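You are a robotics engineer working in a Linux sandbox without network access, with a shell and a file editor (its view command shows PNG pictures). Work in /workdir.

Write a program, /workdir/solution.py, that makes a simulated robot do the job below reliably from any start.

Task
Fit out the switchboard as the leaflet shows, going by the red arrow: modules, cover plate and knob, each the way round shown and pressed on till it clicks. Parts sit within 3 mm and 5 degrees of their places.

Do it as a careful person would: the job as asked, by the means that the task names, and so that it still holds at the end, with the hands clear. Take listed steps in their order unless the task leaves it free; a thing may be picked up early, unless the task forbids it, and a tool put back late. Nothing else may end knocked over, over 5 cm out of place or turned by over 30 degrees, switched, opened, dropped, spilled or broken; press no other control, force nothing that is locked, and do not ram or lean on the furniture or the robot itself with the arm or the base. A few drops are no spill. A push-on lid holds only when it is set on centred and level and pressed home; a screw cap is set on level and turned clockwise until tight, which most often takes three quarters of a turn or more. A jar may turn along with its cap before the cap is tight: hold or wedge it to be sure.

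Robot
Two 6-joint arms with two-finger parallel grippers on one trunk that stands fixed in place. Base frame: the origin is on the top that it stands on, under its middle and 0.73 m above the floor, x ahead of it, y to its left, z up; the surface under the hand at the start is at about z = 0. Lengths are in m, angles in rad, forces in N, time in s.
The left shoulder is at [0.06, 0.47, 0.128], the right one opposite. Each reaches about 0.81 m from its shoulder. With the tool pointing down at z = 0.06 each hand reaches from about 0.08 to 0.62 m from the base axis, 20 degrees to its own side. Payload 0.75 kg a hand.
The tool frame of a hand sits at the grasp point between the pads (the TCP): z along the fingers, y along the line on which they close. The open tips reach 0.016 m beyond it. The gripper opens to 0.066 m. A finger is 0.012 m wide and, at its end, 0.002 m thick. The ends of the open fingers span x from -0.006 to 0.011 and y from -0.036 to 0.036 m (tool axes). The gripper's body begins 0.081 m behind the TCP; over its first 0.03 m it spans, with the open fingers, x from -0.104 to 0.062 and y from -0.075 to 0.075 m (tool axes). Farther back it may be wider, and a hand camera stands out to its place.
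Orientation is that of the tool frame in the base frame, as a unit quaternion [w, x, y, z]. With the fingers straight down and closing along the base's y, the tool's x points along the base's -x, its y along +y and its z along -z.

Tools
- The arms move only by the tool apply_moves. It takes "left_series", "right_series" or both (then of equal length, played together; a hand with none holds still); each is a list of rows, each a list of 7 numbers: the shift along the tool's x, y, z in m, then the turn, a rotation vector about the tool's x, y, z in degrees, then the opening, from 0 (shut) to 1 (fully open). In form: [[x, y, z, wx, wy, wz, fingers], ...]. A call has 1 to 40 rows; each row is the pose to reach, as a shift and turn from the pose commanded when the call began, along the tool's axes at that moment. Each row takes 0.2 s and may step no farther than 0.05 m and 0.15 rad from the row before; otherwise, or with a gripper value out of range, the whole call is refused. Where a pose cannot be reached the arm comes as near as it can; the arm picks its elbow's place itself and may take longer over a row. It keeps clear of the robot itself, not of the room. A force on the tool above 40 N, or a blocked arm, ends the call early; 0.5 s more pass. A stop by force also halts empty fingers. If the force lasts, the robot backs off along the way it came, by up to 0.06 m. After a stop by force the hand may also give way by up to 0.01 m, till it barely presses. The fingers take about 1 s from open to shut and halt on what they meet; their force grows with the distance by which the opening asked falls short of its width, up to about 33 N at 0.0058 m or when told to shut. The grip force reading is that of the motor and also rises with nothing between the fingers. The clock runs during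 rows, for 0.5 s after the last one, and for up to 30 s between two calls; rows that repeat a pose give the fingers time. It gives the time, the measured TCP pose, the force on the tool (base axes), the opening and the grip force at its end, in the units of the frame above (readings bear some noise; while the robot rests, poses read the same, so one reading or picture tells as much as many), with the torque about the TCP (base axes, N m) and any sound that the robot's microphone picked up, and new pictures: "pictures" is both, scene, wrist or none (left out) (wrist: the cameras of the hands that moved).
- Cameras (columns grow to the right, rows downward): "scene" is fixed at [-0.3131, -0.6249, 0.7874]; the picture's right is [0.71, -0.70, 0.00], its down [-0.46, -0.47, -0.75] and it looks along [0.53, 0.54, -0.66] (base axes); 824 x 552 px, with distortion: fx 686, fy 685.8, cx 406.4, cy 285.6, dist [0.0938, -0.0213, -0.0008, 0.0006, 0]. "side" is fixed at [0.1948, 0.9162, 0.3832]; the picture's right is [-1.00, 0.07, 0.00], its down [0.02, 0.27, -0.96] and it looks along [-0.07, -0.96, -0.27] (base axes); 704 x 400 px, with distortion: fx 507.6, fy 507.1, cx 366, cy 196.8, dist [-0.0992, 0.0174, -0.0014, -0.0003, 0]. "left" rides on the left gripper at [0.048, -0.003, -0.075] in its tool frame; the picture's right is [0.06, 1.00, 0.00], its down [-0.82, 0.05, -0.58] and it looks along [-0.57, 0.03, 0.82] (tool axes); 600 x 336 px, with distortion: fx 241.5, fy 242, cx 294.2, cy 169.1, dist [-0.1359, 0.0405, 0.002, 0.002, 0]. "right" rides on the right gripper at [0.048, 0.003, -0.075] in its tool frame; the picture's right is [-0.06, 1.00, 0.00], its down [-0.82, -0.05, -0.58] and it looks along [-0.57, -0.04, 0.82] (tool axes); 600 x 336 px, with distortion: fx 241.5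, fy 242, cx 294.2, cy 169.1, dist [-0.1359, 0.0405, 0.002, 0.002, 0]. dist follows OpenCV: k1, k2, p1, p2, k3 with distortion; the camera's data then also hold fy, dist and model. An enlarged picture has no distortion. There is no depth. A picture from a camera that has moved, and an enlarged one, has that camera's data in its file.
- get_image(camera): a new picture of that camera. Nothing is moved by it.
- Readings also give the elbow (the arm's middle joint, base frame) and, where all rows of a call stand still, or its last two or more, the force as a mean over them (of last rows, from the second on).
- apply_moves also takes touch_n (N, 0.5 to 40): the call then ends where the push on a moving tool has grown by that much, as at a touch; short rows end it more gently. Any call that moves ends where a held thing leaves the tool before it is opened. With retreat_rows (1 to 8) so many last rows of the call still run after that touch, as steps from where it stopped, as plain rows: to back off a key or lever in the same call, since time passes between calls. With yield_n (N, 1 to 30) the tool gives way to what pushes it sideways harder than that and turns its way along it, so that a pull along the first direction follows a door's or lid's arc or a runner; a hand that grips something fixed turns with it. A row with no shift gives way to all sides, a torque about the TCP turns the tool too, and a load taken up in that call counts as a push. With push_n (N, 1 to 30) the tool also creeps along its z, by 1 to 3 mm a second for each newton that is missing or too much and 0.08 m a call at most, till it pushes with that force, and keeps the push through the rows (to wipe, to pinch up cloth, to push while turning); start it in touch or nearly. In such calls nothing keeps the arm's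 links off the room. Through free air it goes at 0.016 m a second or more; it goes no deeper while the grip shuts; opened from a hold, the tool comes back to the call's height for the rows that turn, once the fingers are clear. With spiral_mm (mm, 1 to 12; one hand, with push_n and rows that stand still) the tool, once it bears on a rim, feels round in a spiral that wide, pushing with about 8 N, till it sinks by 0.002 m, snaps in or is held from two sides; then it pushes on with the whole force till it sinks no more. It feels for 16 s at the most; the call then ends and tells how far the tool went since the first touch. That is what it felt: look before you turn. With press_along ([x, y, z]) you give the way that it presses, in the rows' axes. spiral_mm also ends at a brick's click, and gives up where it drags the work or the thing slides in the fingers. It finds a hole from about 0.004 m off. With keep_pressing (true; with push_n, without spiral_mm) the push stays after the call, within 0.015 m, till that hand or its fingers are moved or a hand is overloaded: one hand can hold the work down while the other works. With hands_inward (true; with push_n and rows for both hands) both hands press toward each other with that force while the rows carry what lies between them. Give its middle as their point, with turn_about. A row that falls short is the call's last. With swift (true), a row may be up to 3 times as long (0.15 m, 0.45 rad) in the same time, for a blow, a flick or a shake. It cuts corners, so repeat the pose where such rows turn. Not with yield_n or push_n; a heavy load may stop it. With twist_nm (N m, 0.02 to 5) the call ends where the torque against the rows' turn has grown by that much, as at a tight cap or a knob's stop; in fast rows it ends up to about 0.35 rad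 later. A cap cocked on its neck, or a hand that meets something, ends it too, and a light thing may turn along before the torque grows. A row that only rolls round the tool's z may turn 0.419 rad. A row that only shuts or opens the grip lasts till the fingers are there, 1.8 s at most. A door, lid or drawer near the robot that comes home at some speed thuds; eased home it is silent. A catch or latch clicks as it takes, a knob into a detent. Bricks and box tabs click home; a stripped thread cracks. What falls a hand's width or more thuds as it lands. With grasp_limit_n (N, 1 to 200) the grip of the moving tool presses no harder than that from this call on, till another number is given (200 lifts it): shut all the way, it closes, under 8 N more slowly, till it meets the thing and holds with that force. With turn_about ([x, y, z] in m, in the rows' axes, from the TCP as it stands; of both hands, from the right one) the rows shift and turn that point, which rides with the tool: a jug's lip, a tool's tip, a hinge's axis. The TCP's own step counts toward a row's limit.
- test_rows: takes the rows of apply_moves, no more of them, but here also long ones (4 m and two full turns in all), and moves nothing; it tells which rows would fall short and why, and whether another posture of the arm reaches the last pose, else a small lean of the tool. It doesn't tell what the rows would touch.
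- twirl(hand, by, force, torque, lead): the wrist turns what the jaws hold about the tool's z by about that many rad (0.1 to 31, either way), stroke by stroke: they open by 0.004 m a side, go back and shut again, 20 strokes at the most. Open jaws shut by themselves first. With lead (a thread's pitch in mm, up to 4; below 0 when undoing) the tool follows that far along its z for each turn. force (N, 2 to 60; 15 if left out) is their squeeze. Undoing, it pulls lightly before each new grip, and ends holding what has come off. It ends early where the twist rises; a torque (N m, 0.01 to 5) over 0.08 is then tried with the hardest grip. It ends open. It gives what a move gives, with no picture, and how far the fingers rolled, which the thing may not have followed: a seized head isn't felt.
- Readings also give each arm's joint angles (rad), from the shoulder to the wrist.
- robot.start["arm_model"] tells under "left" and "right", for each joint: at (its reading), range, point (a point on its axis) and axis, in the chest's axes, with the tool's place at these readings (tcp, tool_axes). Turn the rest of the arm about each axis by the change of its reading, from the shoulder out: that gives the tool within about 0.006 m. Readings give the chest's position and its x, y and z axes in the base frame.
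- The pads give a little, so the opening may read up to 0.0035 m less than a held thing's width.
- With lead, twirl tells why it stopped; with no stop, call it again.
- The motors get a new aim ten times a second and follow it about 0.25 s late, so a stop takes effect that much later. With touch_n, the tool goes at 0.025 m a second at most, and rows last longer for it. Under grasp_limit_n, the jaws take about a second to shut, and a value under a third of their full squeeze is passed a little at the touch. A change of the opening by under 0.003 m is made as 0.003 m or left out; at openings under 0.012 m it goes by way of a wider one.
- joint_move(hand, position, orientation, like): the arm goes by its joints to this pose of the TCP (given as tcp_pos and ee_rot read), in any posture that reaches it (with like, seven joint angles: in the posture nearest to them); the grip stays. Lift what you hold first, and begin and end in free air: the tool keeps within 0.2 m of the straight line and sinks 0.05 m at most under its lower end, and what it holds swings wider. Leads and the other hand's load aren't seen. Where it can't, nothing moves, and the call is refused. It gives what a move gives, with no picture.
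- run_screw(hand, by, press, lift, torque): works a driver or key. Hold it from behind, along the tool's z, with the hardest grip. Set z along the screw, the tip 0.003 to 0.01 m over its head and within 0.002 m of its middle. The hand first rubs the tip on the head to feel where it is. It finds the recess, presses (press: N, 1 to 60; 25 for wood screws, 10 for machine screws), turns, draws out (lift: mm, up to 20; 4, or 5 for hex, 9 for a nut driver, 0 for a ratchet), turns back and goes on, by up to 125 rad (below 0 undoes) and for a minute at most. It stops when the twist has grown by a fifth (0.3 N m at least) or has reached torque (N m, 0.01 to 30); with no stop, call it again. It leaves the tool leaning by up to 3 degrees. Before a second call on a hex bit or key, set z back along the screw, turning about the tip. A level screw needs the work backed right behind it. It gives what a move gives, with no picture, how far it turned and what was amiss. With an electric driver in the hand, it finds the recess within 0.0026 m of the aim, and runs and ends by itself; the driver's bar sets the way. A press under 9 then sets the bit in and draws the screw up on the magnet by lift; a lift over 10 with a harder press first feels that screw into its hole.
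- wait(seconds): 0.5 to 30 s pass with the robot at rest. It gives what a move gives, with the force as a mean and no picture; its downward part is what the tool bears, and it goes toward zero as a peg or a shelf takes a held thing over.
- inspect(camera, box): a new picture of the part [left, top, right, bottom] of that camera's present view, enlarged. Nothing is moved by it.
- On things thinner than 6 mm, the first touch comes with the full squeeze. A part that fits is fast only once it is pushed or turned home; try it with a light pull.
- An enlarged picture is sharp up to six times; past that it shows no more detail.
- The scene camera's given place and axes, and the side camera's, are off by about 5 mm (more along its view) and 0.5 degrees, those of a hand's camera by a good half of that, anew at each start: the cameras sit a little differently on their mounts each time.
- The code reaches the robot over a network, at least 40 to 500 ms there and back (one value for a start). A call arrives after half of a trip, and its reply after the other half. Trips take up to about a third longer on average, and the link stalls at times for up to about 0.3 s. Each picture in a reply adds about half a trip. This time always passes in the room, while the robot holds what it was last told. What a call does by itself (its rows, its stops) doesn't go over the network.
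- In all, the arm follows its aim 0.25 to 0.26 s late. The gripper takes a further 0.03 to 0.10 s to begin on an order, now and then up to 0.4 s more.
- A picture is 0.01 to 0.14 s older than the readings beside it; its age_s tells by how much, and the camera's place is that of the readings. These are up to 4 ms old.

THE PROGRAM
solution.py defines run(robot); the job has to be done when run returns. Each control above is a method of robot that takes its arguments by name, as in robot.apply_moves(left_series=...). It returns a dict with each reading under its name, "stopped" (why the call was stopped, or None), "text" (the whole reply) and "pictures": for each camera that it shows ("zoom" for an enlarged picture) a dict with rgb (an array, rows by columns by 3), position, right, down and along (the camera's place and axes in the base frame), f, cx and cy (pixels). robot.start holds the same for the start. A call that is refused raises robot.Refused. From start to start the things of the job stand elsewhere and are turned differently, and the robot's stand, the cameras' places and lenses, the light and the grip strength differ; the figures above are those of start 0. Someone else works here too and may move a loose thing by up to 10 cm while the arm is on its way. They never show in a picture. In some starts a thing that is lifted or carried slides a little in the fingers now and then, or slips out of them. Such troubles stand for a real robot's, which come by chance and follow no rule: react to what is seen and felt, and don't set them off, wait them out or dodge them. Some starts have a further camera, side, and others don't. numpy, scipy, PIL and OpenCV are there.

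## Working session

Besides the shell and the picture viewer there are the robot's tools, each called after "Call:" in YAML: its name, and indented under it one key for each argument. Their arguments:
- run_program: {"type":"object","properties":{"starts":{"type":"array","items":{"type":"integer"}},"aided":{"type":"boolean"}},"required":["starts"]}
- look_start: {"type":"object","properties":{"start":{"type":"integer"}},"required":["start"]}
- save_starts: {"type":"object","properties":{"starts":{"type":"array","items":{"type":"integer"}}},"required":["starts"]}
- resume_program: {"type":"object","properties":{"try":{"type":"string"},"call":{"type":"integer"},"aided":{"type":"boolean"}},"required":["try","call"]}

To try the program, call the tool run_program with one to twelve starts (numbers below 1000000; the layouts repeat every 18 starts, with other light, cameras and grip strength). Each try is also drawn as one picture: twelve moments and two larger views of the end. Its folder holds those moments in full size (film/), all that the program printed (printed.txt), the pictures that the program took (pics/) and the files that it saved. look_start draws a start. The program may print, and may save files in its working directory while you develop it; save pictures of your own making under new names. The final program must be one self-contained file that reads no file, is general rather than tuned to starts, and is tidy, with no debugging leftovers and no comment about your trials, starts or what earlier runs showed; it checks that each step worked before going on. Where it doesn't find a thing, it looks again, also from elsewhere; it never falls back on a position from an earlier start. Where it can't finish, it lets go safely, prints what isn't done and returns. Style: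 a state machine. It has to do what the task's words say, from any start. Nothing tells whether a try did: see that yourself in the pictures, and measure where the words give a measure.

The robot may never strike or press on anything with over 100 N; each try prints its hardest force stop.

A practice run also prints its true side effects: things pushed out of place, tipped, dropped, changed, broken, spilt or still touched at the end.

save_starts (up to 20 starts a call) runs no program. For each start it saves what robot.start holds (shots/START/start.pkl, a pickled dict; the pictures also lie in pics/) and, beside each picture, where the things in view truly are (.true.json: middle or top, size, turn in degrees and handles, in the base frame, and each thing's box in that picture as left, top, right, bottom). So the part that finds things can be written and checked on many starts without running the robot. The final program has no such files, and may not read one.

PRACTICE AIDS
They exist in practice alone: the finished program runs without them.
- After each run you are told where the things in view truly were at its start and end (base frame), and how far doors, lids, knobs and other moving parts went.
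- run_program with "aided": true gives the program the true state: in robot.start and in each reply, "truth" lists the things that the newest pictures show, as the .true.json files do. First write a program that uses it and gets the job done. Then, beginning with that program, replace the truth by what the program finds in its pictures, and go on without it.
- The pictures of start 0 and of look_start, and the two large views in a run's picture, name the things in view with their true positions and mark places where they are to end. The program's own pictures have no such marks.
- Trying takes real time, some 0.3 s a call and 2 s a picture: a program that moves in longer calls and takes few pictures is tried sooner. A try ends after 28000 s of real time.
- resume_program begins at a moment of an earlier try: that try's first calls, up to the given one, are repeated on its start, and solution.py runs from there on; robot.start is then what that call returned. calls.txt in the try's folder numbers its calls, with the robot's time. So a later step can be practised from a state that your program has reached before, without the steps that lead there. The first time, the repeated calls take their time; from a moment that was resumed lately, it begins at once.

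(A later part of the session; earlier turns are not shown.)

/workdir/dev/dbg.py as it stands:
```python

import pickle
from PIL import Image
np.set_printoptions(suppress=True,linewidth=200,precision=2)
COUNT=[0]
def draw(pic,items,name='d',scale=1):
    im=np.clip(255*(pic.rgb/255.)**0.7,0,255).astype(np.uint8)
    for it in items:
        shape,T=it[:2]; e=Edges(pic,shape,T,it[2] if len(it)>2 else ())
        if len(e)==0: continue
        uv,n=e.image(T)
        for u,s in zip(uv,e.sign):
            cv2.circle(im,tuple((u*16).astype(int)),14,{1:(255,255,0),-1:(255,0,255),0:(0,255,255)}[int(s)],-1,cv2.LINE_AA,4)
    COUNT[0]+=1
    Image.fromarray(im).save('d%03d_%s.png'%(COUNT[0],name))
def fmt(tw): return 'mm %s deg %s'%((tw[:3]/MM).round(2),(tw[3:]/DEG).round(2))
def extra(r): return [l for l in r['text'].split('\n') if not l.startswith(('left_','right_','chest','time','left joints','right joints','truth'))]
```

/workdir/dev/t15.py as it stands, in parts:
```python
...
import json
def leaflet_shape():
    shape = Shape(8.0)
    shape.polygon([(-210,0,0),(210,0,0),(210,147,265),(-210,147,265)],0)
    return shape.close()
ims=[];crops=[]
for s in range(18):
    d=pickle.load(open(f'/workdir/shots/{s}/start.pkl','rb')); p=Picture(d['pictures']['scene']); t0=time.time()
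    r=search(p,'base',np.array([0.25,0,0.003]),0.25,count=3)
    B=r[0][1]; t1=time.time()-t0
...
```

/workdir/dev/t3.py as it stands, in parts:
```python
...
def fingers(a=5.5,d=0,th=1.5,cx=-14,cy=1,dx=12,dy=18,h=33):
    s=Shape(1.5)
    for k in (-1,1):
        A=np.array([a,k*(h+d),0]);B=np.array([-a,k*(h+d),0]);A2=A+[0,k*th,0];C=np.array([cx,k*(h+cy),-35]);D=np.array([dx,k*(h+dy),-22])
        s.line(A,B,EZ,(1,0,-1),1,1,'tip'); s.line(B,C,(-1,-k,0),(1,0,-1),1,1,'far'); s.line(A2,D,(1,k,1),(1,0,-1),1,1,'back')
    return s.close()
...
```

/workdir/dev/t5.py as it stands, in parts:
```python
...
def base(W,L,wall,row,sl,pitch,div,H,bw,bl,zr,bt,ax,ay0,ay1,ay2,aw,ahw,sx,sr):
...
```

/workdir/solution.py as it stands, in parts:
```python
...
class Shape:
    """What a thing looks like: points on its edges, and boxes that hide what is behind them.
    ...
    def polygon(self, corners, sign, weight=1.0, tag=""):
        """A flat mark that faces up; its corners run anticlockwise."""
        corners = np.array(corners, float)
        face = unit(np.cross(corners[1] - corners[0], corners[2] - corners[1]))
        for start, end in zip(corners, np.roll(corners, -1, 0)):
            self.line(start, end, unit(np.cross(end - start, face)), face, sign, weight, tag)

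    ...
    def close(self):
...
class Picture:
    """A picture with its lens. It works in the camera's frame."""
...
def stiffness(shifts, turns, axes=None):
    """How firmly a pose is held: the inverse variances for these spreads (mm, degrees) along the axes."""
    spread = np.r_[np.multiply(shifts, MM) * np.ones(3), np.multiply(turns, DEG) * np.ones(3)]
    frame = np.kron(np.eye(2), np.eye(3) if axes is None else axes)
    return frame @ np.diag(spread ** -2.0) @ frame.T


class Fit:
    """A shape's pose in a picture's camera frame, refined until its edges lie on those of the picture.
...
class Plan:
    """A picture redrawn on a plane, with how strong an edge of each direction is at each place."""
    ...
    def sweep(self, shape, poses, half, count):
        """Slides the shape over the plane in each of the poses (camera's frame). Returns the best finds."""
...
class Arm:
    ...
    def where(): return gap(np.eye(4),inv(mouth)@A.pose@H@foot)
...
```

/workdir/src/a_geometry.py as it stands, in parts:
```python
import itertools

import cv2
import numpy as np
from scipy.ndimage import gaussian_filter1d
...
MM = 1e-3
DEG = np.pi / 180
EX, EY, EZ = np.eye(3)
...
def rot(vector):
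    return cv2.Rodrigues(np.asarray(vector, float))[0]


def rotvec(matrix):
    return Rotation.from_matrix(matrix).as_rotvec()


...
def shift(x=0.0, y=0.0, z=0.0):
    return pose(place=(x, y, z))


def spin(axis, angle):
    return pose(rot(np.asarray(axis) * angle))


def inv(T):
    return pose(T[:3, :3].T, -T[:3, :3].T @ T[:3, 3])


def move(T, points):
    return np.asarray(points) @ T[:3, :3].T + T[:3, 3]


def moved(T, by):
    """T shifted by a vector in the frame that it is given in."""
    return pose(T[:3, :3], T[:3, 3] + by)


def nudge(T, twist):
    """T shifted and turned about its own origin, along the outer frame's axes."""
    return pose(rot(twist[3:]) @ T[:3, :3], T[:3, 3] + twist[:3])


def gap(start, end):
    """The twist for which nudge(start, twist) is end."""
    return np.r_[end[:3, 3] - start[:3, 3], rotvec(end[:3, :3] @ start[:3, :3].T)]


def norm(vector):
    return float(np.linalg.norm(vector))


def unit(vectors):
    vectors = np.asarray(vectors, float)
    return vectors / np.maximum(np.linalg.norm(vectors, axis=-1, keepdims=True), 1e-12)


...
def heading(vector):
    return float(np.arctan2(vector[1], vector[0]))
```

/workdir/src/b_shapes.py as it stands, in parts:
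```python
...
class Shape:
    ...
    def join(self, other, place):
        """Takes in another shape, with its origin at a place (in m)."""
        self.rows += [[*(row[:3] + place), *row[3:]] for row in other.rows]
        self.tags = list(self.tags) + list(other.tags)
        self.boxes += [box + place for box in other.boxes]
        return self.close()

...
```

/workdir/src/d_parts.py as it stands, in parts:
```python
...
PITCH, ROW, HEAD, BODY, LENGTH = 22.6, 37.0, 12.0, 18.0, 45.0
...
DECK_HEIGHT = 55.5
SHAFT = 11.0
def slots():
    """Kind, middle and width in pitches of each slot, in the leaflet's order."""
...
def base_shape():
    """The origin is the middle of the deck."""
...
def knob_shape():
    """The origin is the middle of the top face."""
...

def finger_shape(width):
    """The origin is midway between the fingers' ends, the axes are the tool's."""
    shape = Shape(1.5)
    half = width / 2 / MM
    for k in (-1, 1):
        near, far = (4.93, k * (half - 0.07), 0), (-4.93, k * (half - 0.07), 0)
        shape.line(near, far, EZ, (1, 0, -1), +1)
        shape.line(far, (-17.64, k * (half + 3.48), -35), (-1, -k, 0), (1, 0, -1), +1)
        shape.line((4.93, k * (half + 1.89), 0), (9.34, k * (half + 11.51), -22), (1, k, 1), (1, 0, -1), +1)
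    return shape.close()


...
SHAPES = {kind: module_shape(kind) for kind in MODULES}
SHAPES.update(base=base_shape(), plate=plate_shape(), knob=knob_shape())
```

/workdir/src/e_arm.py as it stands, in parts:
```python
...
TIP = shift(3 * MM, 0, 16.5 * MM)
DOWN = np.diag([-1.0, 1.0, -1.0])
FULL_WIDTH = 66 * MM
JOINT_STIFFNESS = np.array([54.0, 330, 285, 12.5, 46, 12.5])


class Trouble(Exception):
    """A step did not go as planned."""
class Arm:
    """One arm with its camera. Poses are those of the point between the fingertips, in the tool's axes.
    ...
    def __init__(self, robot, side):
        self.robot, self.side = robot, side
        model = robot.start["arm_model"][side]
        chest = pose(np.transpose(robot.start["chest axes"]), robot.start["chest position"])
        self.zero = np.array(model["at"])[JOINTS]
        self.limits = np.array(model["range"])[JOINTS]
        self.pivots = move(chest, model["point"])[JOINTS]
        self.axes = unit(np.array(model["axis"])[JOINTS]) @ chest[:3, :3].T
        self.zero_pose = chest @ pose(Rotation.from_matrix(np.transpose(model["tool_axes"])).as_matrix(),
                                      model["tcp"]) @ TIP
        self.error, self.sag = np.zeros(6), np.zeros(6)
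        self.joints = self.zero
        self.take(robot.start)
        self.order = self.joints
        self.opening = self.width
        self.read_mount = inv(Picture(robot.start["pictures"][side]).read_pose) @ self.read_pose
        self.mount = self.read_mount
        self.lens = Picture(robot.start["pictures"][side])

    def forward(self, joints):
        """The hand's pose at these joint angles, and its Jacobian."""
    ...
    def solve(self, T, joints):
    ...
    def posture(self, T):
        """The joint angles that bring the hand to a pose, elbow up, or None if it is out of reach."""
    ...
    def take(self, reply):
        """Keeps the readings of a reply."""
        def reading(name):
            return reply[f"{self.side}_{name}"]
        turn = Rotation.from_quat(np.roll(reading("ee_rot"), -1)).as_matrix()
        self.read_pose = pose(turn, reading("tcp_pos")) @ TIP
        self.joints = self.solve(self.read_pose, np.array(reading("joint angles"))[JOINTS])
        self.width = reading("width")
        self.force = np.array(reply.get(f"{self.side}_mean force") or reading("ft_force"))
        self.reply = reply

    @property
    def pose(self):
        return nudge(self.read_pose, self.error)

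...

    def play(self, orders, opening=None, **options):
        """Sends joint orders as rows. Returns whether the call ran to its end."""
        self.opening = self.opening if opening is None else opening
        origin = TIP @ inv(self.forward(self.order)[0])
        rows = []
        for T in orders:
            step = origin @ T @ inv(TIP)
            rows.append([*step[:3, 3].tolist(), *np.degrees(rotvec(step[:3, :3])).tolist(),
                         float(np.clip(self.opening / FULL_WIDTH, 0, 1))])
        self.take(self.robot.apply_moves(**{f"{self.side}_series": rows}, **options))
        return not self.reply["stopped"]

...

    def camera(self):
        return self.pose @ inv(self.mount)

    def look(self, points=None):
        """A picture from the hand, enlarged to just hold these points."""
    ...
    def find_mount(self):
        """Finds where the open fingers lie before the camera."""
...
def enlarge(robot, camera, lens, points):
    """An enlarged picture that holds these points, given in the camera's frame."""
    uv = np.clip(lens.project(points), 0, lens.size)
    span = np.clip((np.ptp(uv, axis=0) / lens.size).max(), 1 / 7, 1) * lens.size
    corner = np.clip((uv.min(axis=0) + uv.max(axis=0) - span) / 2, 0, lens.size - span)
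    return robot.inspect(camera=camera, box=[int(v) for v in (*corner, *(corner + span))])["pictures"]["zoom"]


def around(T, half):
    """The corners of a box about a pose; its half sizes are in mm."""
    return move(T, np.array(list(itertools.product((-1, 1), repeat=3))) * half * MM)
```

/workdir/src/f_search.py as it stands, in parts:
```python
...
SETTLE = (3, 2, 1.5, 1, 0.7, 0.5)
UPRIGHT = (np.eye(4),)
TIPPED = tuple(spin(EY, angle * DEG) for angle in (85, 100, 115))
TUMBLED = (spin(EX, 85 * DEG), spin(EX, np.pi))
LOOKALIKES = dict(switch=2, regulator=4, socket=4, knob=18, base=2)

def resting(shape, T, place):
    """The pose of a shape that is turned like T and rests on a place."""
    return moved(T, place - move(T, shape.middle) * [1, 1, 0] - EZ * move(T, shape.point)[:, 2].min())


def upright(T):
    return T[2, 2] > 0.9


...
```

View /workdir/pics/v.png

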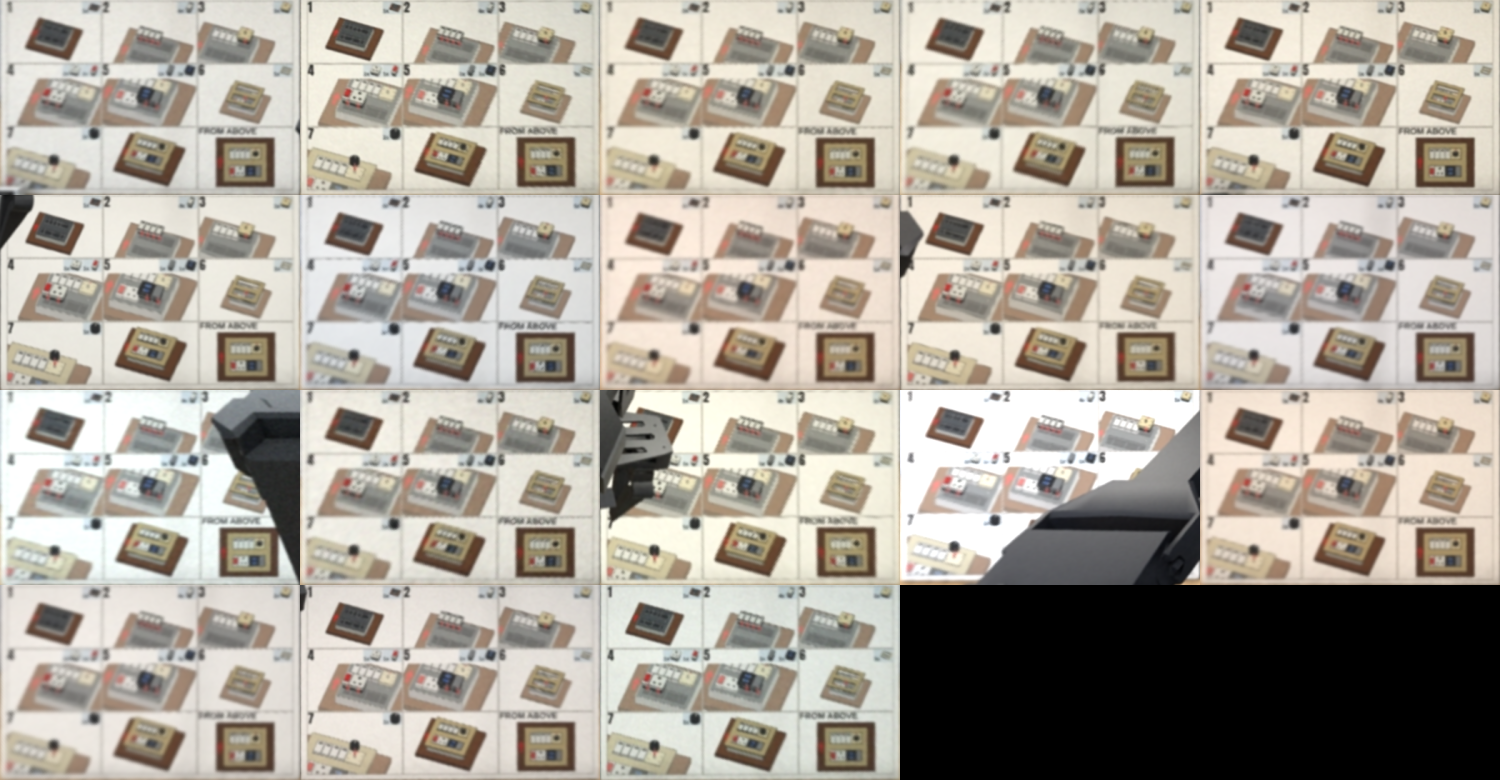

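```bash
cd /workdir; python3 - <<'E'
s=open('src/e_arm.py').read()
a=s.index("    def play(self"); b=s.index("    def camera(self):")
s=s[:a]+'''    def reach(self, T):
        joints = self.posture(T)
        if joints is None:
            raise Trouble("a pose is out of reach")
        return joints

    def path(self, start, end, shares):
        """Poses with the fingertips on a straight line, while the hand turns as the joints allow."""
        first, last = self.forward(start)[0][:3, 3], self.forward(end)[0][:3, 3]
        return [pose(self.forward(start + share * (end - start))[0][:3, :3], first + share * (last - first))
                for share in shares]

    def rows(self, path):
        origin, rows = TIP @ inv(self.forward(self.order)[0]), []
        for T in path:
            step = origin @ T @ inv(TIP)
            rows.append([*step[:3, 3].tolist(), *np.degrees(rotvec(step[:3, :3])).tolist(),
                         float(np.clip(self.opening / FULL_WIDTH, 0, 1))])
        return {f"{self.side}_series": rows}

    def drive(self, order, speed=0.2, rest=1):
        """Brings the order to these joint angles."""
        start = self.order
        sketch = self.path(start, order, np.linspace(0, 1, 9))
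        travel, turning = (8 * max(norm(gap(a, b)[part]) for a, b in zip(sketch, sketch[1:]))
                           for part in (slice(3), slice(3, 6)))
        count = int(1.25 * max(travel / (0.2 * speed), turning / 0.135, (travel + 0.02 * turning) / 0.045)) + 1
        shares = np.arange(1, count + 1) / count
        shares = np.r_[shares - 0.25 * np.sin(2 * np.pi * shares) / (2 * np.pi), np.ones(rest)]
        for at in range(0, len(shares), 30):
            part = shares[at:at + 30]
            path = self.path(start, order, part)
            self.take(self.robot.apply_moves(**self.rows(path)))
            if self.reply["stopped"]:
                self.order = self.joints
                raise Trouble(self.reply["stopped"])
            self.order = self.solve(path[-1], start + part[-1] * (order - start))

    def go(self, T, speed=0.2, rest=1, learn=True):
        """A move through free air; without learn it may end in a touch."""
        joints, before = self.reach(T), self.joints
        friction = self.friction(joints)
        self.drive(joints + self.sag + friction * np.tanh((joints - before) / 0.002), speed, rest)
        if learn:
            travel, lag = self.joints - before, self.order - self.joints
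            self.sag = np.where(np.abs(travel) > 0.003, 0.3 * self.sag + 0.7 * (lag - friction * np.sign(travel)),
                                np.clip(self.sag, lag - 1.3 * friction, lag + 1.3 * friction))

    def settle(self, T, tolerance, speed=0.05):
        """Goes to a pose, and corrects a few times until the fingertips are that near to it."""
        for _ in range(4):
            self.go(T, speed)
            if norm(gap(self.pose, T)[:3]) < tolerance:
                break

    def lead(self, T):
        """The joints at a pose, and by how much their friction holds them back as the hand comes down to it."""
        joints = self.reach(T)
        way = np.where(RUN_UP == 0, np.sign(joints - self.reach(moved(T, 0.02 * EZ))), np.sign(RUN_UP))
        return joints, self.friction(joints) * way

    def descend(self, T, learn=0.0):
        """Comes straight down to a pose. Each joint takes the same run-up each time, so the move repeats."""
        joints, drag = self.lead(T)
        self.drive(self.reach(moved(T, 24 * MM * EZ)) + self.sag - drag - RUN_UP, 0.1, 0)
        self.drive(self.reach(moved(T, 12 * MM * EZ)) + self.sag + drag, 0.03, 0)
        self.drive(joints + self.sag + drag, 0.03)
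        self.sag = self.sag + learn * (joints - self.joints)

    def sink(self, T):
        """Goes on down to a pose, after descend."""
        joints, drag = self.lead(T)
        self.drive(joints + self.sag + drag, 0.02)

    def push(self, T, force):
        """Leans straight down on a pose with about that force."""
        joints, drag = self.lead(T)
        torques = -force * self.forward(joints)[1][2]
        self.drive(joints + self.sag + drag * (RUN_UP == 0) + torques / JOINT_STIFFNESS, 0.02, 2)

    def lift(self, height, speed=0.1):
        self.go(moved(self.pose, height * EZ), speed)

    def grip(self, opening):
        self.opening = opening
        self.drive(self.order)

    def clears_robot(self, poses):
        """Whether the robot lets the hand go through these poses."""
        joints = [self.order] + [self.reach(T) for T in poses]
        path = [T for a, b in zip(joints, joints[1:]) for T in self.path(a, b, (0.25, 0.5, 0.75, 1))]
        return "fall short" not in self.robot.test_rows(**self.rows(path))["text"]

'''+s[b:]
s=s.replace('''        self.reply = reply
''','''        self.clicks += any(line.startswith("heard") and ("snap" in line or "click" in line)
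                           for line in reply["text"].splitlines())
        self.reply = reply
''')
s=s.replace("        self.joints = self.zero\n","        self.clicks = 0\n")
s=s.replace('''JOINT_STIFFNESS = np.array([54.0, 330, 285, 12.5, 46, 12.5])
''','''JOINT_STIFFNESS = np.array([54.0, 330, 285, 12.5, 46, 12.5])
RUN_UP = np.array([0.02, 0, 0, 0.04, 0, 0.03])
''')
s=s.replace('''        self.read_mount = inv(Picture(robot.start["pictures"][side]).read_pose) @ self.read_pose
        self.mount = self.read_mount
        self.lens = Picture(robot.start["pictures"][side])
''','''        self.lens = Picture(robot.start["pictures"][side])
        self.mount = self.read_mount = inv(self.lens.read_pose) @ self.read_pose
''')
open('src/e_arm.py','w').write(s)
s=open('src/a_geometry.py').read()
s=s.replace("import itertools\n","import itertools\nfrom collections import Counter\nfrom dataclasses import dataclass\n")
open('src/a_geometry.py','w').write(s)
s=open('src/d_parts.py').read()
s=s.replace('''def finger_shape(width):''','''def leaflet_shape():
    """The origin is the middle of its foot."""
    shape = Shape(8.0)
    shape.polygon([(-210, 0, 0), (210, 0, 0), (210, 303, 0), (-210, 303, 0)], 0)
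    return shape.close()


def finger_shape(width):''')
s=s.replace("knob=knob_shape())","knob=knob_shape(), leaflet=leaflet_shape())")
open('src/d_parts.py','w').write(s)
s=open('src/f_search.py').read()
s=s.replace("socket=4, knob=18","socket=4, charger=4, knob=18")
s+='''

def find_leaflet(picture, base):
    """The leaflet's pose; it stands behind the board and leans back. None if it is not seen."""
    shape, camera = SHAPES["leaflet"], inv(picture.pose)
    feet = [base @ shift(0, y, -DECK_HEIGHT * MM) @ spin(EX, LEAFLET_SLOPE) for y in np.arange(0.12, 0.3, 0.02)]
    plan = Plan(picture, feet[len(feet) // 2], 0.55, 4 * MM)
    hold = stiffness((20, 20, 3), (1, 1, 3), camera[:3, :3])
    fits = [Fit(picture, shape, T, hold, (10, 7, 5, 4, 3))
            for foot in feet for T in plan.sweep(shape, [camera @ foot], 0.08, 1)]
    fits = [fit for fit in fits if fit.quality > 0.6]
    return picture.pose @ max(fits, key=lambda fit: fit.quality).pose if fits else None
'''
s=s.replace("LOOKALIKES =","LEAFLET_SLOPE = 61 * DEG\nLOOKALIKES =")
open('src/f_search.py','w').write(s)
E
cat > src/g_plan.py <<'E'


# ---------------------------------------------------------------- planning

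@dataclass(eq=False)
class Part:
    kind: str
    pose: np.ndarray

    @property
    def shape(self):
        return SHAPES[self.kind]

    @property
    def middle(self):
        return move(self.pose, self.shape.middle)

    @property
    def ground(self):
        return move(self.pose, self.shape.point)[:, 2].min()


@dataclass
class Move:
    """How to take a part (held is its pose in the hand) and where to bring it."""
    held: np.ndarray
    width: float
    goal: np.ndarray
    seats: bool


def box(T, low, high):
    """An obstacle; its corners are in mm."""
    return inv(T), np.multiply(low, MM), np.multiply(high, MM)


def part_box(part):
    return box(part.pose, part.shape.low / MM, part.shape.high / MM)


MAST = [box(np.eye(4), (-45, -45, 0), (45, 45, 42)), box(np.eye(4), (-32, -32, 0), (32, 32, 85)),
        box(shift(z=0.07) @ spin(EY, -11 * DEG), (-20, -20, 0), (20, 20, 600))]
PLAY = 14 * MM


def hand_points(opening):
    """Points all over the fingers and the gripper."""
    half, points = opening / 2 / MM, []
    for height in (0, 5, 10, 16, 22, 30, 40, 50, 60, 72, 85):
        back, front, inner, outer = (np.interp(height, (0, 22, 50, 60), ends) for ends in (
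            (-5, -13, -24, -35), (5, 10, 16, 28), (0, 2, 5, 6), (3, 12, 25, 42)))
        points += [(x, side * (half + y), -height)
                   for x in np.linspace(back, front, 3) for y in (inner, outer) for side in (-1, 1)]
    for height, back, front, side in ((97, -107, 59, 75), (127, -107, 59, 75), (165, -60, 50, 50), (220, -45, 45, 45)):
        points += [(x, y, -height) for x in np.linspace(back, front, 9) for y in np.linspace(-side, side, 8)]
    points += [(x, y, -80) for x in (30, 62) for y in (-20, 0, 20)]
    return np.array(points) * MM


def room(hand, points, obstacles, ground):
    """How clear the hand stays, in shares of what it may be off; that grows away from the fingertips."""
    world = move(hand, points)
    distance = world[:, 2] - ground - 8 * MM * (points[:, 2] < -25 * MM)
    for back, low, high in obstacles:
        local = move(back, world)
        distance = np.minimum(distance, np.linalg.norm(local - np.clip(local, low, high), axis=1))
    return float((distance / (3 * MM + 0.06 * np.linalg.norm(points, axis=1))).min())


def pinches(kind):
    """The axis, middle and width (mm) of each way to pinch a part, and whether it can be seated so."""
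    if kind == "plate":
        return [(EY, (0, 0, -5), 26.8, True)]
    if kind == "knob":
        return [(rot(EZ * angle * DEG) @ EY, (0, 0, -8.5), 26.8, True) for angle in range(0, 180, 30)] + [
            (EZ, (0, 0, -8), 16, False)]
    width, _, height = (SHAPES[kind].high - SHAPES[kind].low) / MM
    return [(EY, (0, 0, -HEAD / 2), LENGTH, True), (EX, (0, 0, -HEAD / 2), width, False),
            (EZ, (12 * (kind == "regulator"), 0, height / 2 - HEAD - BODY), height, False)]


def grips(part):
    """The hand's pose, the width, the lean and the fitness for seating of each grip on a part."""
    depth = 0 if part.kind in ("plate", "knob") else 4.5 * MM if upright(part.pose) else 1.5 * MM
    for (axis, middle, width, seats), side in itertools.product(pinches(part.kind), (1, -1)):
        closing = side * part.pose[:3, :3] @ axis
        if abs(closing[2]) > 0.5:
            continue
        down = unit(closing * closing[2] - EZ)
        frame = pose(np.column_stack([np.cross(closing, down), closing, down]),
                     move(part.pose, np.multiply(middle, MM)))
        for lean in (0, 10, -10, 20, -20, 30, -30, 37, -37, 44, -44, 50, -50):
            yield (frame @ spin(EY, lean * DEG) @ shift(z=depth), width * MM, abs(lean),
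                   seats and upright(part.pose) and abs(lean) <= 20)


def righted(T, closing):
    """The quarter turns about the closing axis that bring a part nearer to upright."""
    up = T[:3, 2]
    if upright(T) or abs(closing @ up) > 0.3:
        return []
    if up[2] > -0.7:
        axis = np.cross(up, EZ)
        return [spin(unit(axis), np.arctan2(norm(axis), up[2])) @ T]
    return [spin(closing, side * np.pi / 2) @ T for side in (1, -1)]


def bench(arm, part, turned, table):
    """Poses on the free table in front of an arm, for a part that is turned so."""
    outward = np.sign(arm.pivots[0, 1])
    for (x, y), yaw in itertools.product(((0.3, -0.03), (0.36, -0.03), (0.24, 0), (0.32, 0.04)), range(0, 360, 30)):
        place = np.r_[arm.pivots[0, :2] + (x, outward * y), table]
        yield resting(part.shape, spin(EZ, yaw * DEG) @ turned, place)


def plan_move(arm, part, seats, obstacles, table, allowed, least=0.35, shifting=True):
    """The best way to seat a part; failing that, to turn it upright on the bench or to bring it there first."""
    options = []
    for hand, width, lean, seating in grips(part):
        clear = room(hand, hand_points(width + PLAY), obstacles, part.ground)
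        joints = arm.posture(hand) if clear > least else None
        if joints is not None:
            cost = lean / 25 + abs(joints[5]) / 4 - 5 * min(clear, 1.5)
            options += [(cost + extra, aim, hand, width) for extra, aim, possible in (
                (0, "seat", seating), (2, "right", True), (5, "shift", shifting)) if possible]

    def can_set_down(goal, held, width):
        hand = goal @ inv(held)
        return room(hand, hand_points(width + PLAY), obstacles, table) > 0.9 and arm.posture(hand) is not None

    def goals(aim, hand, held, width):
        if aim == "seat":
            for seat in seats:
                joints = arm.posture(seat @ inv(held))
                if joints is not None and abs(joints[5]) < 2.85:
                    yield seat, abs(joints[5]) > 2
        for turned in {"seat": [], "right": righted(part.pose, hand[:3, 1]), "shift": [part.pose]}[aim]:
            for goal in bench(arm, part, turned, table):
                if can_set_down(goal, held, width) and (aim == "right" or plan_move(
                        arm, Part(part.kind, goal), seats, obstacles, table, lambda hand: True, 0.9, False)):
                    yield goal, False
                    break

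    awkward = []
    for _, aim, hand, width in sorted(options, key=lambda option: option[0]):
        held = inv(hand) @ part.pose
        if aim != "seat" and awkward:
            break
        for goal, twisted in goals(aim, hand, held, width):
            if not allowed(hand):
                break
            if not twisted:
                return Move(held, width, goal, aim == "seat")
            awkward.append(Move(held, width, goal, True))
    return awkward[0] if awkward else None
E
cat > src/h_job.py <<'E'


# --------------------------------------------------------------------- job

@dataclass
class Step:
    """A part of the leaflet: its seat on the base, how far above that it enters, and how deep it is led in."""
    kind: str
    seat: np.ndarray
    entry: float
    led: float


def leaflet_steps():
    steps = [Step(kind, shift(x * MM, y * MM, HEAD * MM), BODY * MM, 12 * MM) for kind, x, y, _ in slots()]
    regulator = next(step.seat for step in steps if step.kind == "regulator")
    return steps + [Step("plate", shift(z=10 * MM), HEAD * MM, 4 * MM),
                    Step("knob", regulator @ shift(z=17 * MM), (SHAFT - 1) * MM, 7 * MM)]


SYMMETRIC = ("indicator", "charger", "blank", "plate")
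TRAY = 4 * MM
CLEARANCE = 135 * MM
FEELERS = ((0, 0), (0, 0), (0.5, 0), (-0.5, 0), (0, 0.5), (0, -0.5), (0, 0), (1, 0), (-1, 0), (0, 1), (0, -1))


def level(T):
    return pose(rot(EZ * heading(T[:3, 0])), T[:3, 3])


def frame_of(part, margin):
    """Points around a part, for a picture of it."""
    return around(part.pose @ shift(*part.shape.middle), (part.shape.high - part.shape.low) / 2 / MM + margin)


class Job:
    """The state machine. Each state is a method that returns the next one."""

    def __init__(self, robot):
        self.robot = robot
        self.arms = [Arm(robot, side) for side in ("left", "right")]
        self.arm = self.arms[0]
        self.scene = Picture(robot.start["pictures"]["scene"])
        self.steps = leaflet_steps()
        self.assembly = base_shape()
        self.base = self.part = self.move = self.trouble = None
        self.loose, self.fitted, self.fixtures = [], [], list(MAST)
        self.floor = TRAY
        self.setbacks = self.rounds = 0

    # --- what is where

    @property
    def step(self):
        return self.steps[0]

    def seats(self):
        seat = self.base @ self.step.seat
        return [seat, seat @ spin(EZ, np.pi)] if self.step.kind in SYMMETRIC else [seat]

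    def obstacles(self, without=None):
        boxes = self.fixtures + [part_box(part) for part in self.loose if part is not without]
        if self.base is not None:
            boxes += [box(self.base, low / MM, high / MM) for low, high in SHAPES["base"].boxes]
            boxes += [part_box(Part(step.kind, self.base @ step.seat)) for step in self.fitted]
        return boxes

    def missing(self):
        return Counter(step.kind for step in self.steps) - Counter(part.kind for part in self.loose)

    def holds(self):
        return self.arm.opening == 0 and self.arm.width > 10 * MM

    # --- moving

    def use(self, arm):
        if arm is not self.arm:
            self.park()
            self.arm = arm

    def park(self):
        self.travel(pose(DOWN, np.r_[self.arm.pivots[0, :2] + (0.32, 0), 0.2]))

    def free(self, start, end):
        """How much room the hand has on the way between two poses."""
        arm, points, obstacles = self.arm, hand_points(self.arm.width), self.obstacles(self.part)
        first, last = arm.posture(start), arm.posture(end)
        if first is None or last is None:
            return -1
        path = [nudge(T, arm.error) for T in arm.path(first, last, np.linspace(0, 1, 12))]
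        postures = [arm.posture(T) for T in path]
        if any(joints is None for joints in postures) or np.abs(np.diff(postures, axis=0)).max() > 1.5:
            return -1
        return min(room(T, points, obstacles, self.floor) for T in path)

    def route(self, start, T):
        """The poses on the way to T: up, across and down. Where it is tight, the hand turns over the middle."""
        first, last = (moved(P, max(0, self.floor + CLEARANCE - P[2, 3]) * EZ) for P in (start, T))
        if norm(gap(start, T)[:2]) < 0.06 and norm(gap(start, T)[3:]) < 1 and self.free(start, T) > 1:
            return [T]
        hubs = [moved(P, (0.23 - P[0, 3]) * EX) for P in (first, last)]
        routes = [[first, *via, last] for via in ([], hubs[:1], hubs[1:], hubs)]
        rooms = []
        for route in routes:
            rooms.append(min(self.free(a, b) for a, b in zip(route, route[1:])))
            if rooms[-1] > 1.5:
                break
        return routes[int(np.argmax(rooms))] + [T]

    def travel(self, T, speed=0.2):
        at = self.arm.pose
        for stop in self.route(at, T):
            if norm(gap(at, stop)) > 1 * MM:
                self.arm.go(stop, speed if abs(stop[2, 3] - at[2, 3]) < 0.02 else 0.6 * speed)
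            at = stop

    def overlook(self, point, height, yaws=()):
        """Brings the camera over a point, with the open fingertips at that height above it."""
        arm, points, obstacles = self.arm, hand_points(FULL_WIDTH), self.obstacles()
        side = np.sign(arm.pivots[0, 1]) * np.pi / 2
        for back, yaw in itertools.product((0.15, 0.5, 0.9), (*yaws, -side, 0, np.pi, side)):
            hand = pose(rot(EZ * yaw) @ DOWN, point + height * EZ) @ shift(x=back * height)
            if room(hand, points, obstacles, self.floor) > 1 and arm.posture(hand) is not None and (
                    arm.clears_robot(self.route(arm.pose, hand))):
                arm.opening = FULL_WIDTH
                self.travel(hand)
                arm.drive(arm.order)
                return True
        return False

    # --- looking

    def scene_view(self, points):
        picture = Picture(enlarge(self.robot, "scene", self.scene, move(inv(self.scene.pose), points)))
        picture.pose = self.scene.pose
        return picture

    def nearest_arm(self, point):
        return min(self.arms, key=lambda arm: norm(arm.pivots[0] - point))

    def views(self, margin):
        """Pictures that cover the work area, with the middle and half size of each part: far ones, then near ones."""
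        self.park()
        for x, y in itertools.product((0.29, 0.05), (0.12, -0.12, 0.36, -0.36)):
            place = np.array([x, y, self.floor])
            yield self.scene_view(around(shift(*place + 0.02 * EZ), (120 + margin, 120 + margin, 0))), place, 0.125
        for y, x in itertools.product((0.08, 0.24, 0.4, -0.08, -0.24, -0.4), (0.32, 0.16, 0.0)):
            place = np.array([x, y, self.floor])
            self.use(self.nearest_arm(place))
            if self.overlook(place, 0.23):
                yield self.arm.look(around(shift(*place), (85 + margin, 85 + margin, 0))), place, 0.09

    def fix(self, others=(), half=20 * MM, view=None):
        """Learns the hand's error from a picture of the base and of what is fitted to it."""
        arm = self.arm
        picture = arm.look(around(self.base, (90, 80, 0)) if view is None else view)
        fit = find_again(picture, self.assembly, self.base, half, others)
        if fit.quality < 0.55:
            raise BaseLost("the base is not where it was")
        arm.error = gap(arm.read_pose, self.base @ inv(fit.pose) @ arm.mount)
        picture.pose = arm.camera()
        return picture

    def sight(self, half, margin=12):
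        """Looks closely at the chosen part; returns whether it is still there."""
        picture = self.arm.look(frame_of(self.part, margin))
        fit = find_again(picture, self.part.shape, self.part.pose, half)
        if fit.quality > 0.5:
            self.part.pose = picture.pose @ fit.pose
        return fit.quality > 0.5

    def check_hold(self):
        """Sees how the part lies in the fingers."""
        if not self.holds():
            raise Trouble(f"the {self.part.kind} is not in the fingers")
        self.part.pose = self.arm.pose @ self.move.held
        if not self.sight(10 * MM):
            raise Trouble(f"the {self.part.kind} is not seen in the fingers")
        self.move.held = inv(self.arm.pose) @ self.part.pose

    def off_seat(self):
        """How far the part lies off its seat, or None if it is not there."""
        seat = self.move.goal
        self.arm.opening = FULL_WIDTH
        self.arm.go(moved(self.hand_at(seat), 35 * MM * EZ), 0.06, 2)
        self.fix([(self.part.shape, seat)])
        picture = self.arm.look(frame_of(Part(self.part.kind, seat), 10))
        others = [(self.assembly, inv(picture.pose) @ self.base)]
        hold = stiffness((1.5, 1.5, 4), 2, picture.pose[:3, :3].T)
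        fit = max((Fit(picture, self.part.shape, inv(picture.pose) @ moved(seat, z * MM * EZ), hold, SETTLE, others)
                   for z in (0, 4, 9)), key=lambda fit: fit.quality)
        mark = fit.share("mark")
        return gap(seat, picture.pose @ fit.pose) if fit.quality > 0.5 and (mark is None or mark > 0.5) else None

    def hand_at(self, T):
        """The upright hand on top of a part, turned as it was for carrying it."""
        closing = (T @ inv(self.move.held))[:3, 1]
        return pose(rot(EZ * (heading(closing) - np.pi / 2)) @ DOWN, T[:3, 3])

    # --- states

    def get_ready(self):
        for self.arm in self.arms:
            self.arm.opening = FULL_WIDTH
            self.park()
            for height in (0.01, -0.06, 0.1):
                self.arm.lift(height)
                if self.arm.find_mount():
                    break
            else:
                raise Trouble("the hand's camera does not show its fingers")
        return self.find_base

    def find_base(self):
        self.base = None
        for picture, place, half in self.views(110):
            finds = search(picture, "base", place, half)
            if finds:
                self.base = level(finds[0][1])
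                break
        else:
            raise Trouble("the base is not to be seen")
        self.park()
        picture = self.scene_view(around(self.base, (135, 115, 0)))
        far = find_again(picture, self.assembly, self.base, 40 * MM)
        if far.quality > 0.6:
            self.base = level(picture.pose @ far.pose)
        for arm in self.arms:
            self.use(arm)
            if not self.overlook(self.base[:3, 3], 0.08):
                raise Trouble("the base is out of reach")
            if arm is self.arms[0]:
                self.fix(half=50 * MM, view=around(self.base, (130, 120, 0)))
                self.base = moved(self.base, -arm.error[:3])
                arm.error[:3] = 0
            self.fix(half=35 * MM)
        self.floor = self.base[2, 3] - DECK_HEIGHT * MM
        if far.quality > 0.6:
            self.scene.pose = self.base @ inv(far.pose)
        self.park()
        leaflet = find_leaflet(self.scene_view(around(self.base @ shift(0, 0.28, 0.07), (270, 110, 150))), self.base)
        if leaflet is None:
            wall = box(self.base @ shift(0, 0.17, -DECK_HEIGHT * MM) @ spin(EX, LEAFLET_SLOPE), (-300, 0, -200), (300, 320, 0))
        else:
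            wall = box(leaflet, (-213, -5, -200), (213, 305, 0))
        self.fixtures = MAST + [wall]
        return self.survey

    def survey(self):
        """Looks for all parts that are still to be fitted."""
        for picture, place, half in self.views(15):
            self.collect(picture, place, half, UPRIGHT)
            self.collect(picture, place, half, TIPPED)
            if not self.missing():
                break
        if self.step.kind not in [part.kind for part in self.loose]:
            raise Trouble(f"no {self.step.kind} is to be seen")
        return self.choose

    def collect(self, picture, place, half, rests):
        others = [(self.assembly, self.base)]
        for kind in sorted(self.missing(), key=lambda kind: kind == "blank"):
            if kind in ("plate", "knob") and rests is not UPRIGHT:
                continue
            taken = [part.middle for part in self.loose if part.kind != "plate"]
            support = place + 12 * MM * EZ * (kind == "plate")
            for _, T in search(picture, kind, support, half, rests, 6 if rests is UPRIGHT else 2, taken, others):
                part = Part(kind, T)
                near = any(norm((part.middle - other.middle)[:2]) < 20 * MM for other in self.loose)
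                blocked = room(shift(*part.middle), np.zeros((1, 3)), self.obstacles(), -1) == 0
                if kind in self.missing() and not near and not blocked:
                    self.loose.append(part)

    def choose(self):
        if not self.steps:
            return self.finish
        parts = [part for part in self.loose if part.kind == self.step.kind]
        if not parts:
            return self.survey
        self.part = min(parts, key=lambda part: norm(part.middle - self.base[:3, 3]) + (not upright(part.pose)))
        self.rounds += 1
        if self.rounds > 14:
            return self.give_up
        return self.approach

    def approach(self):
        """Looks at the part from close by, and all around if it has been moved."""
        part = self.part
        self.use(self.nearest_arm(part.middle))
        plan = self.plan(lambda hand: True)
        yaws = [heading((part.pose @ inv(plan.held))[:3, 1]) - np.pi / 2] if plan else []
        rests = UPRIGHT if upright(part.pose) else TIPPED
        for height, half in ((0.09 if part.kind == "plate" else 0.065, 0.025), (0.2, 0.11)):
            if not self.overlook(part.middle, height, yaws):
                continue
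            place = np.r_[part.middle[:2], part.ground]
            reach = (half + part.shape.reach) / MM
            picture = self.arm.look(around(shift(*part.middle), (reach, reach, 0)))
            taken = [other.middle for other in self.loose if other is not part and other.kind != "plate"]
            finds = search(picture, part.kind, place, half, rests, 4, taken, [(self.assembly, self.base)])
            if finds:
                part.pose = finds[0][1]
                return self.grasp if half < 0.1 else self.choose
        self.loose.remove(part)
        return self.choose

    def plan(self, allowed):
        part = Part(self.part.kind, level(self.part.pose)) if upright(self.part.pose) else self.part
        return plan_move(self.arm, part, self.seats(), self.obstacles(self.part), self.floor - TRAY, allowed)

    def grasp(self):
        arm, part = self.arm, self.part
        self.move = self.plan(lambda hand: arm.clears_robot(self.route(arm.pose, hand @ shift(z=-0.04)) + [hand]))
        if self.move is None:
            raise Trouble(f"there is no way to take the {part.kind}")

        def hand(back):
            T = level(part.pose) if part.pose[2, 2] > np.cos(4 * DEG) else part.pose
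            return T @ inv(self.move.held) @ shift(z=-back)

        arm.opening = min(self.move.width + PLAY, FULL_WIDTH)
        planned = hand(0)
        self.travel(hand(0.04))
        for back in (0.04, 0.02):
            arm.settle(hand(back), 3 * MM)
            if not self.sight(10 * MM) or norm(gap(planned, hand(0))[:3]) > 10 * MM:
                return self.choose
        arm.settle(hand(0), 1.2 * MM, 0.04)
        if norm(gap(arm.pose, hand(0))[:3]) > 3.5 * MM:
            raise Trouble(f"the fingers do not get to the {part.kind}")
        self.move.held = inv(arm.pose) @ part.pose
        self.move.held[1, 3] += (inv(arm.pose) @ hand(0))[1, 3] * -1
        arm.grip(0)
        if abs(arm.width + 1 * MM - self.move.width) > 4 * MM:
            arm.grip(self.move.width + PLAY)
            raise Trouble(f"the fingers missed the {part.kind}")
        arm.lift(20 * MM, 0.04)
        self.check_hold()
        return self.insert if self.move.seats else self.set_down

    def set_down(self):
        """Puts the held part on the bench."""
        arm, goal = self.arm, self.move.goal
        self.travel(moved(goal, 25 * MM * EZ) @ inv(self.move.held), 0.15)
        self.check_hold()
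        arm.settle(moved(goal, 8 * MM * EZ) @ inv(self.move.held), 2 * MM)
        for depth in (0, 3, 6, 9):
            hand = moved(goal, -depth * MM * EZ) @ inv(self.move.held)
            arm.go(hand, 0.02, 2, learn=False)
            if arm.pose[2, 3] - hand[2, 3] > 3 * MM:
                break
        self.part.pose = arm.pose @ self.move.held
        arm.go(arm.pose, 0.02, learn=False)
        arm.grip(min(self.move.width + PLAY, FULL_WIDTH))
        arm.go(arm.pose @ shift(z=-0.04), 0.06)
        return self.choose

    def insert(self):
        """Leads the held part into its place. Where it lands on the rim, it is lifted and aimed anew."""
        arm, step, seat = self.arm, self.step, self.move.goal

        def hand(height, aside=(0, 0)):
            return seat @ shift(aside[0] * MM, aside[1] * MM, step.entry + height) @ inv(self.move.held)

        def miss():
            return (inv(seat) @ arm.pose @ self.move.held @ shift(z=part.shape.low[2]))[:3, 3] - (
                0, 0, step.entry + part.shape.low[2])

        part = self.part
        self.travel(hand(25 * MM), 0.15)
        self.check_hold()
        self.fix([(part.shape, arm.pose @ self.move.held)])
        for attempt, aside in enumerate(FEELERS):
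            arm.descend(hand(6 * MM), 1.0 if attempt == 0 else 0.5)
            self.check_hold()
            self.fix([(part.shape, arm.pose @ self.move.held)], 0)
            for _ in range(3):
                arm.descend(hand(4 * MM), 0.6)
                if norm(miss()[:2]) < 0.6 * MM:
                    break
            arm.descend(hand(-4 * MM, aside))
            if miss()[2] > -2 * MM:
                arm.sink(hand(-6 * MM, aside))
            if miss()[2] < -2 * MM:
                break
            arm.lift(10 * MM, 0.04)
        else:
            raise Trouble(f"the {part.kind} does not go in")
        if step.led > 4 * MM:
            arm.sink(hand(-step.led, miss()[:2] / MM))
        arm.go(arm.pose, 0.02, learn=False)
        arm.grip(self.move.width + (4 if part.kind == "plate" else 7) * MM)
        arm.lift(20 * MM, 0.04)
        self.loose.remove(part)
        return self.press

    def press(self):
        """Presses the part on with growing force until it clicks, and sees that it sits."""
        arm, kind, seat = self.arm, self.part.kind, self.move.goal
        off = self.off_seat()
        for _ in range(3):
            if off is None or norm(off[:2]) > 4 * MM:
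                break
            top = self.hand_at(moved(seat, off[:3] + {"switch": 2.4, "indicator": 3.1}.get(kind, 0) * MM * EZ))
            arm.grip(22 * MM if kind == "regulator" else 0)
            arm.descend(moved(top, 4 * MM * EZ), 0.8)
            clicks = arm.clicks
            for force in (2, 7, 12, 16, 20, 24, 27, 30):
                arm.push(top, force)
                if arm.clicks > clicks or arm.force[2] > 33:
                    break
            arm.push(top, 0)
            arm.lift(15 * MM, 0.05)
            off = self.off_seat()
            if arm.clicks > clicks and off is not None and norm(off[:3]) < 2.5 * MM:
                self.assembly.join(self.part.shape, self.step.seat[:3, 3])
                self.fitted.append(self.steps.pop(0))
                self.setbacks = self.rounds = 0
                return self.choose
        raise Trouble(f"the {kind} does not sit")

    def recover(self):
        print("trouble:", self.trouble)
        self.setbacks += 1
        if self.setbacks > 1:
            return self.give_up
        self.arm.lift(30 * MM, 0.05)
        return self.choose

    def give_up(self):
        print("not done:", ", ".join(step.kind for step in self.steps))
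        return None

    def finish(self):
        self.park()
        return None


class BaseLost(Trouble):
    pass


def run(robot):
    job = Job(robot)
    state = job.get_ready
    while state:
        try:
            state = state()
        except (Trouble, robot.Refused) as trouble:
            job.trouble, state = trouble, job.recover
E
cat > dev/trace.py <<'E'

import time, traceback, functools
T0=time.time()
def mm(v): return np.round(np.asarray(v)/MM,1)
def wrapm(cls,name,after=None,before=None):
    f=getattr(cls,name)
    @functools.wraps(f)
    def g(self,*a,**k):
        b=before(self,*a,**k) if before else None
        r=f(self,*a,**k)
        if after: after(self,r,b,*a,**k)
        return r
    setattr(cls,name,g)
CALLS=[0]; LAST={}
class Counting:
    def __init__(s,r): s.r=r; s.start=r.start; s.Refused=r.Refused
    def __getattr__(s,n):
        def f(**k):
            CALLS[0]+=1; out=getattr(s.r,n)(**k)
            if n=='apply_moves':
                e=[l for l in extra(out) if not l.startswith('stops so')]
                if e: log('   !',e)
            return out
        return f
LOGF=open('trace.txt','w')
def log(*a): print(*a,file=LOGF,flush=True)
_fa=find_again
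def find_again(picture,shape,T,half,others=()):
    f=_fa(picture,shape,T,half,others); name=([k for k,v in SHAPES.items() if v is shape]+['assembly'])[0]
    draw(picture,[(shape,f.pose,[(o,inv(picture.pose)@P) for o,P in others])],name)
    log('   see',COUNT[0],name,'q%.2f v%.2f'%(f.quality,f.seen),fmt(gap(T,picture.pose@f.pose))); return f
_s=search
def search(picture,kind,place,half,*a,**k):
    r=_s(picture,kind,place,half,*a,**k)
    if r or half<0.05 or abs(half-0.11)<1e-6:
        draw(picture,[(SHAPES[kind],inv(picture.pose)@T) for q,T in r],'search_'+kind)
        log('   search',COUNT[0],kind,[('%.2f'%q,*mm(T[:3,3]).tolist(),round(heading(T[:3,0])/DEG),round(np.arccos(min(1,T[2,2]))/DEG)) for q,T in r])
    return r
def rel(job):
    st=job.step; seat=job.move.goal; P=inv(seat)@job.arm.pose@job.move.held@shift(z=job.part.shape.low[2])
    return '%s %s F%s'%(mm(P[:3,3]-(0,0,st.entry+job.part.shape.low[2])),(rotvec(P[:3,:3])/DEG).round(1),job.arm.force.round(0))
JOB=[]
def after_desc(a,r,b,T,learn=0):
    j=JOB[0]
    log('   descend',learn,rel(j) if j.holds() else fmt(gap(T,a.pose)))
wrapm(Arm,'descend',after_desc)
wrapm(Arm,'sink',lambda a,r,b,T: log('   sink',rel(JOB[0])))
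wrapm(Arm,'push',lambda a,r,b,T,F: log('   push',F,mm(gap(T,a.pose)[:3]),a.force.round(0)))
wrapm(Arm,'grip',lambda a,r,b,w: log('   grip',mm(w),mm(a.width)))
wrapm(Arm,'settle',lambda a,r,b,T,*x: log('   settle',fmt(gap(T,a.pose))))
wrapm(Arm,'clears_robot',lambda a,r,b,*x: r or log('   blocked by robot'))
wrapm(Job,'off_seat',lambda j,r,b: log('   off',None if r is None else fmt(r)))
wrapm(Job,'plan',lambda j,r,b,*x: log('   plan %.1fs'%(time.time()-b),r and ('seat' if r.seats else 'bench %s up %.2f'%(mm(r.goal[:3,3]),r.goal[2,2]),'w',mm(r.width),'tool z',(j.part.pose@inv(r.held))[:3,2],'x',(j.part.pose@inv(r.held))[:3,0])),lambda *a: time.time())
def run(robot):
    job = Job(Counting(robot)); JOB.append(job)
    state = job.get_ready
    if RESUME:
        saved=pickle.load(open(RESUME,'rb')); name=saved.pop('state'); vars(job).update(saved); job.robot=Counting(robot)
        for a in job.arms: a.robot=job.robot
        state=getattr(job,name)
    while state:
        log('%s %s call %d t %.0f'%(state.__name__,job.steps[0].kind if job.steps else '',CALLS[0],time.time()-T0))
        if SNAPSHOTS and state.__name__ in ('choose','insert','press','recover','survey'):
            import copy; d=dict(vars(job)); d.pop('robot'); d['state']=state.__name__; d['trouble']=str(d['trouble'])
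            keep=[a.robot for a in job.arms]
            for a in job.arms: a.robot=None
            pickle.dump(d,open('job%04d.pkl'%CALLS[0],'wb'))
            for a,r in zip(job.arms,keep): a.robot=r
        try:
            state = state()
        except (Trouble, robot.Refused) as trouble:
            log('TROUBLE',trouble,[ '%s:%d'%(f.name,f.lineno) for f in traceback.extract_tb(trouble.__traceback__)][1:])
            job.trouble, state = trouble, job.recover
    print('calls',CALLS[0],'real %.0f s'%(time.time()-T0),'left',len(job.steps))
E
cat > dev/build.py <<'E'
import sys,glob,os
files=sorted(glob.glob('/workdir/src/[%s]_*.py'%sys.argv[1]))+['/workdir/dev/'+f for f in sys.argv[2:]]
text=''.join(open(f).read() for f in files)
if 'trace.py' in sys.argv: text+='\nRESUME=%r\nSNAPSHOTS=True\n'%os.environ.get('RESUME')
open('/workdir/solution.py','w').write(text)
compile(text,'s','exec')
E
python3 dev/build.py a-h dbg.py trace.py
```

```text
(no output)
```

Call:
run_program:
  starts: [3]
  aided: true

```text
start 3: the program crashed; ended at 40 s after 26 calls; force stops 0; side effects: none; picture: runs/014_start3/film.png
truly, at the start (base frame, m): switchboard base middle [0.184, 0.005, 0.032], turned -90.0 degrees; white switch module middle [0.314, 0.185, 0.021], turned -90.0 degrees; white switch module middle [0.314, 0.245, 0.021], turned -90.0 degrees; white switch module middle [0.229, 0.185, 0.021], turned -90.0 degrees; white switch module middle [0.229, 0.245, 0.021], turned -90.0 degrees; red indicator module middle [0.314, 0.305, 0.021], turned -90.0 degrees; grey blank module middle [0.229, 0.305, 0.019], turned -90.0 degrees; white socket module middle [0.139, 0.26, 0.019], turned -90.0 degrees; black charger module middle [0.109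, -0.18, 0.019], turned -90.0 degrees; cream regulator module middle [0.139, 0.18, 0.025], turned -90.0 degrees; gold cover plate middle [0.264, -0.245, 0.021], turned -90.0 degrees; black regulator knob middle [0.109, -0.265, 0.012], turned -90.0 degrees
truly, at the end (base frame, m): switchboard base middle [0.184, 0.005, 0.032], turned -90.0 degrees; white switch module middle [0.314, 0.185, 0.021], turned -90.0 degrees; white switch module middle [0.314, 0.245, 0.021], turned -90.0 degrees; white switch module middle [0.229, 0.185, 0.021], turned -90.0 degrees; white switch module middle [0.229, 0.245, 0.021], turned -90.0 degrees; red indicator module middle [0.314, 0.305, 0.021], turned -90.0 degrees; grey blank module middle [0.229, 0.305, 0.019], turned -90.0 degrees; white socket module middle [0.139, 0.26, 0.019], turned -90.0 degrees; black charger module middle [0.109, -0.18, 0.019], turned -90.0 degrees; cream regulator module middle [0.139, 0.18, 0.025], turned -90.0 degrees; gold cover plate middle [0.264, -0.245, 0.021], turned -90.0 degrees; black regulator knob middle [0.109, -0.265, 0.012], turned -90.0 degrees
Traceback (most recent call last):
  File "solution.py", line 1561, in run
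    pickle.dump(d,open('job%04d.pkl'%CALLS[0],'wb'))
    ~~~~~~~~~~~^^^^^^^^^^^^^^^^^^^^^^^^^^^^^^^^^^^^^
_pickle.PicklingError: Can't pickle <class '<run_path>.Arm'>: import of module '<run_path>' failed
```

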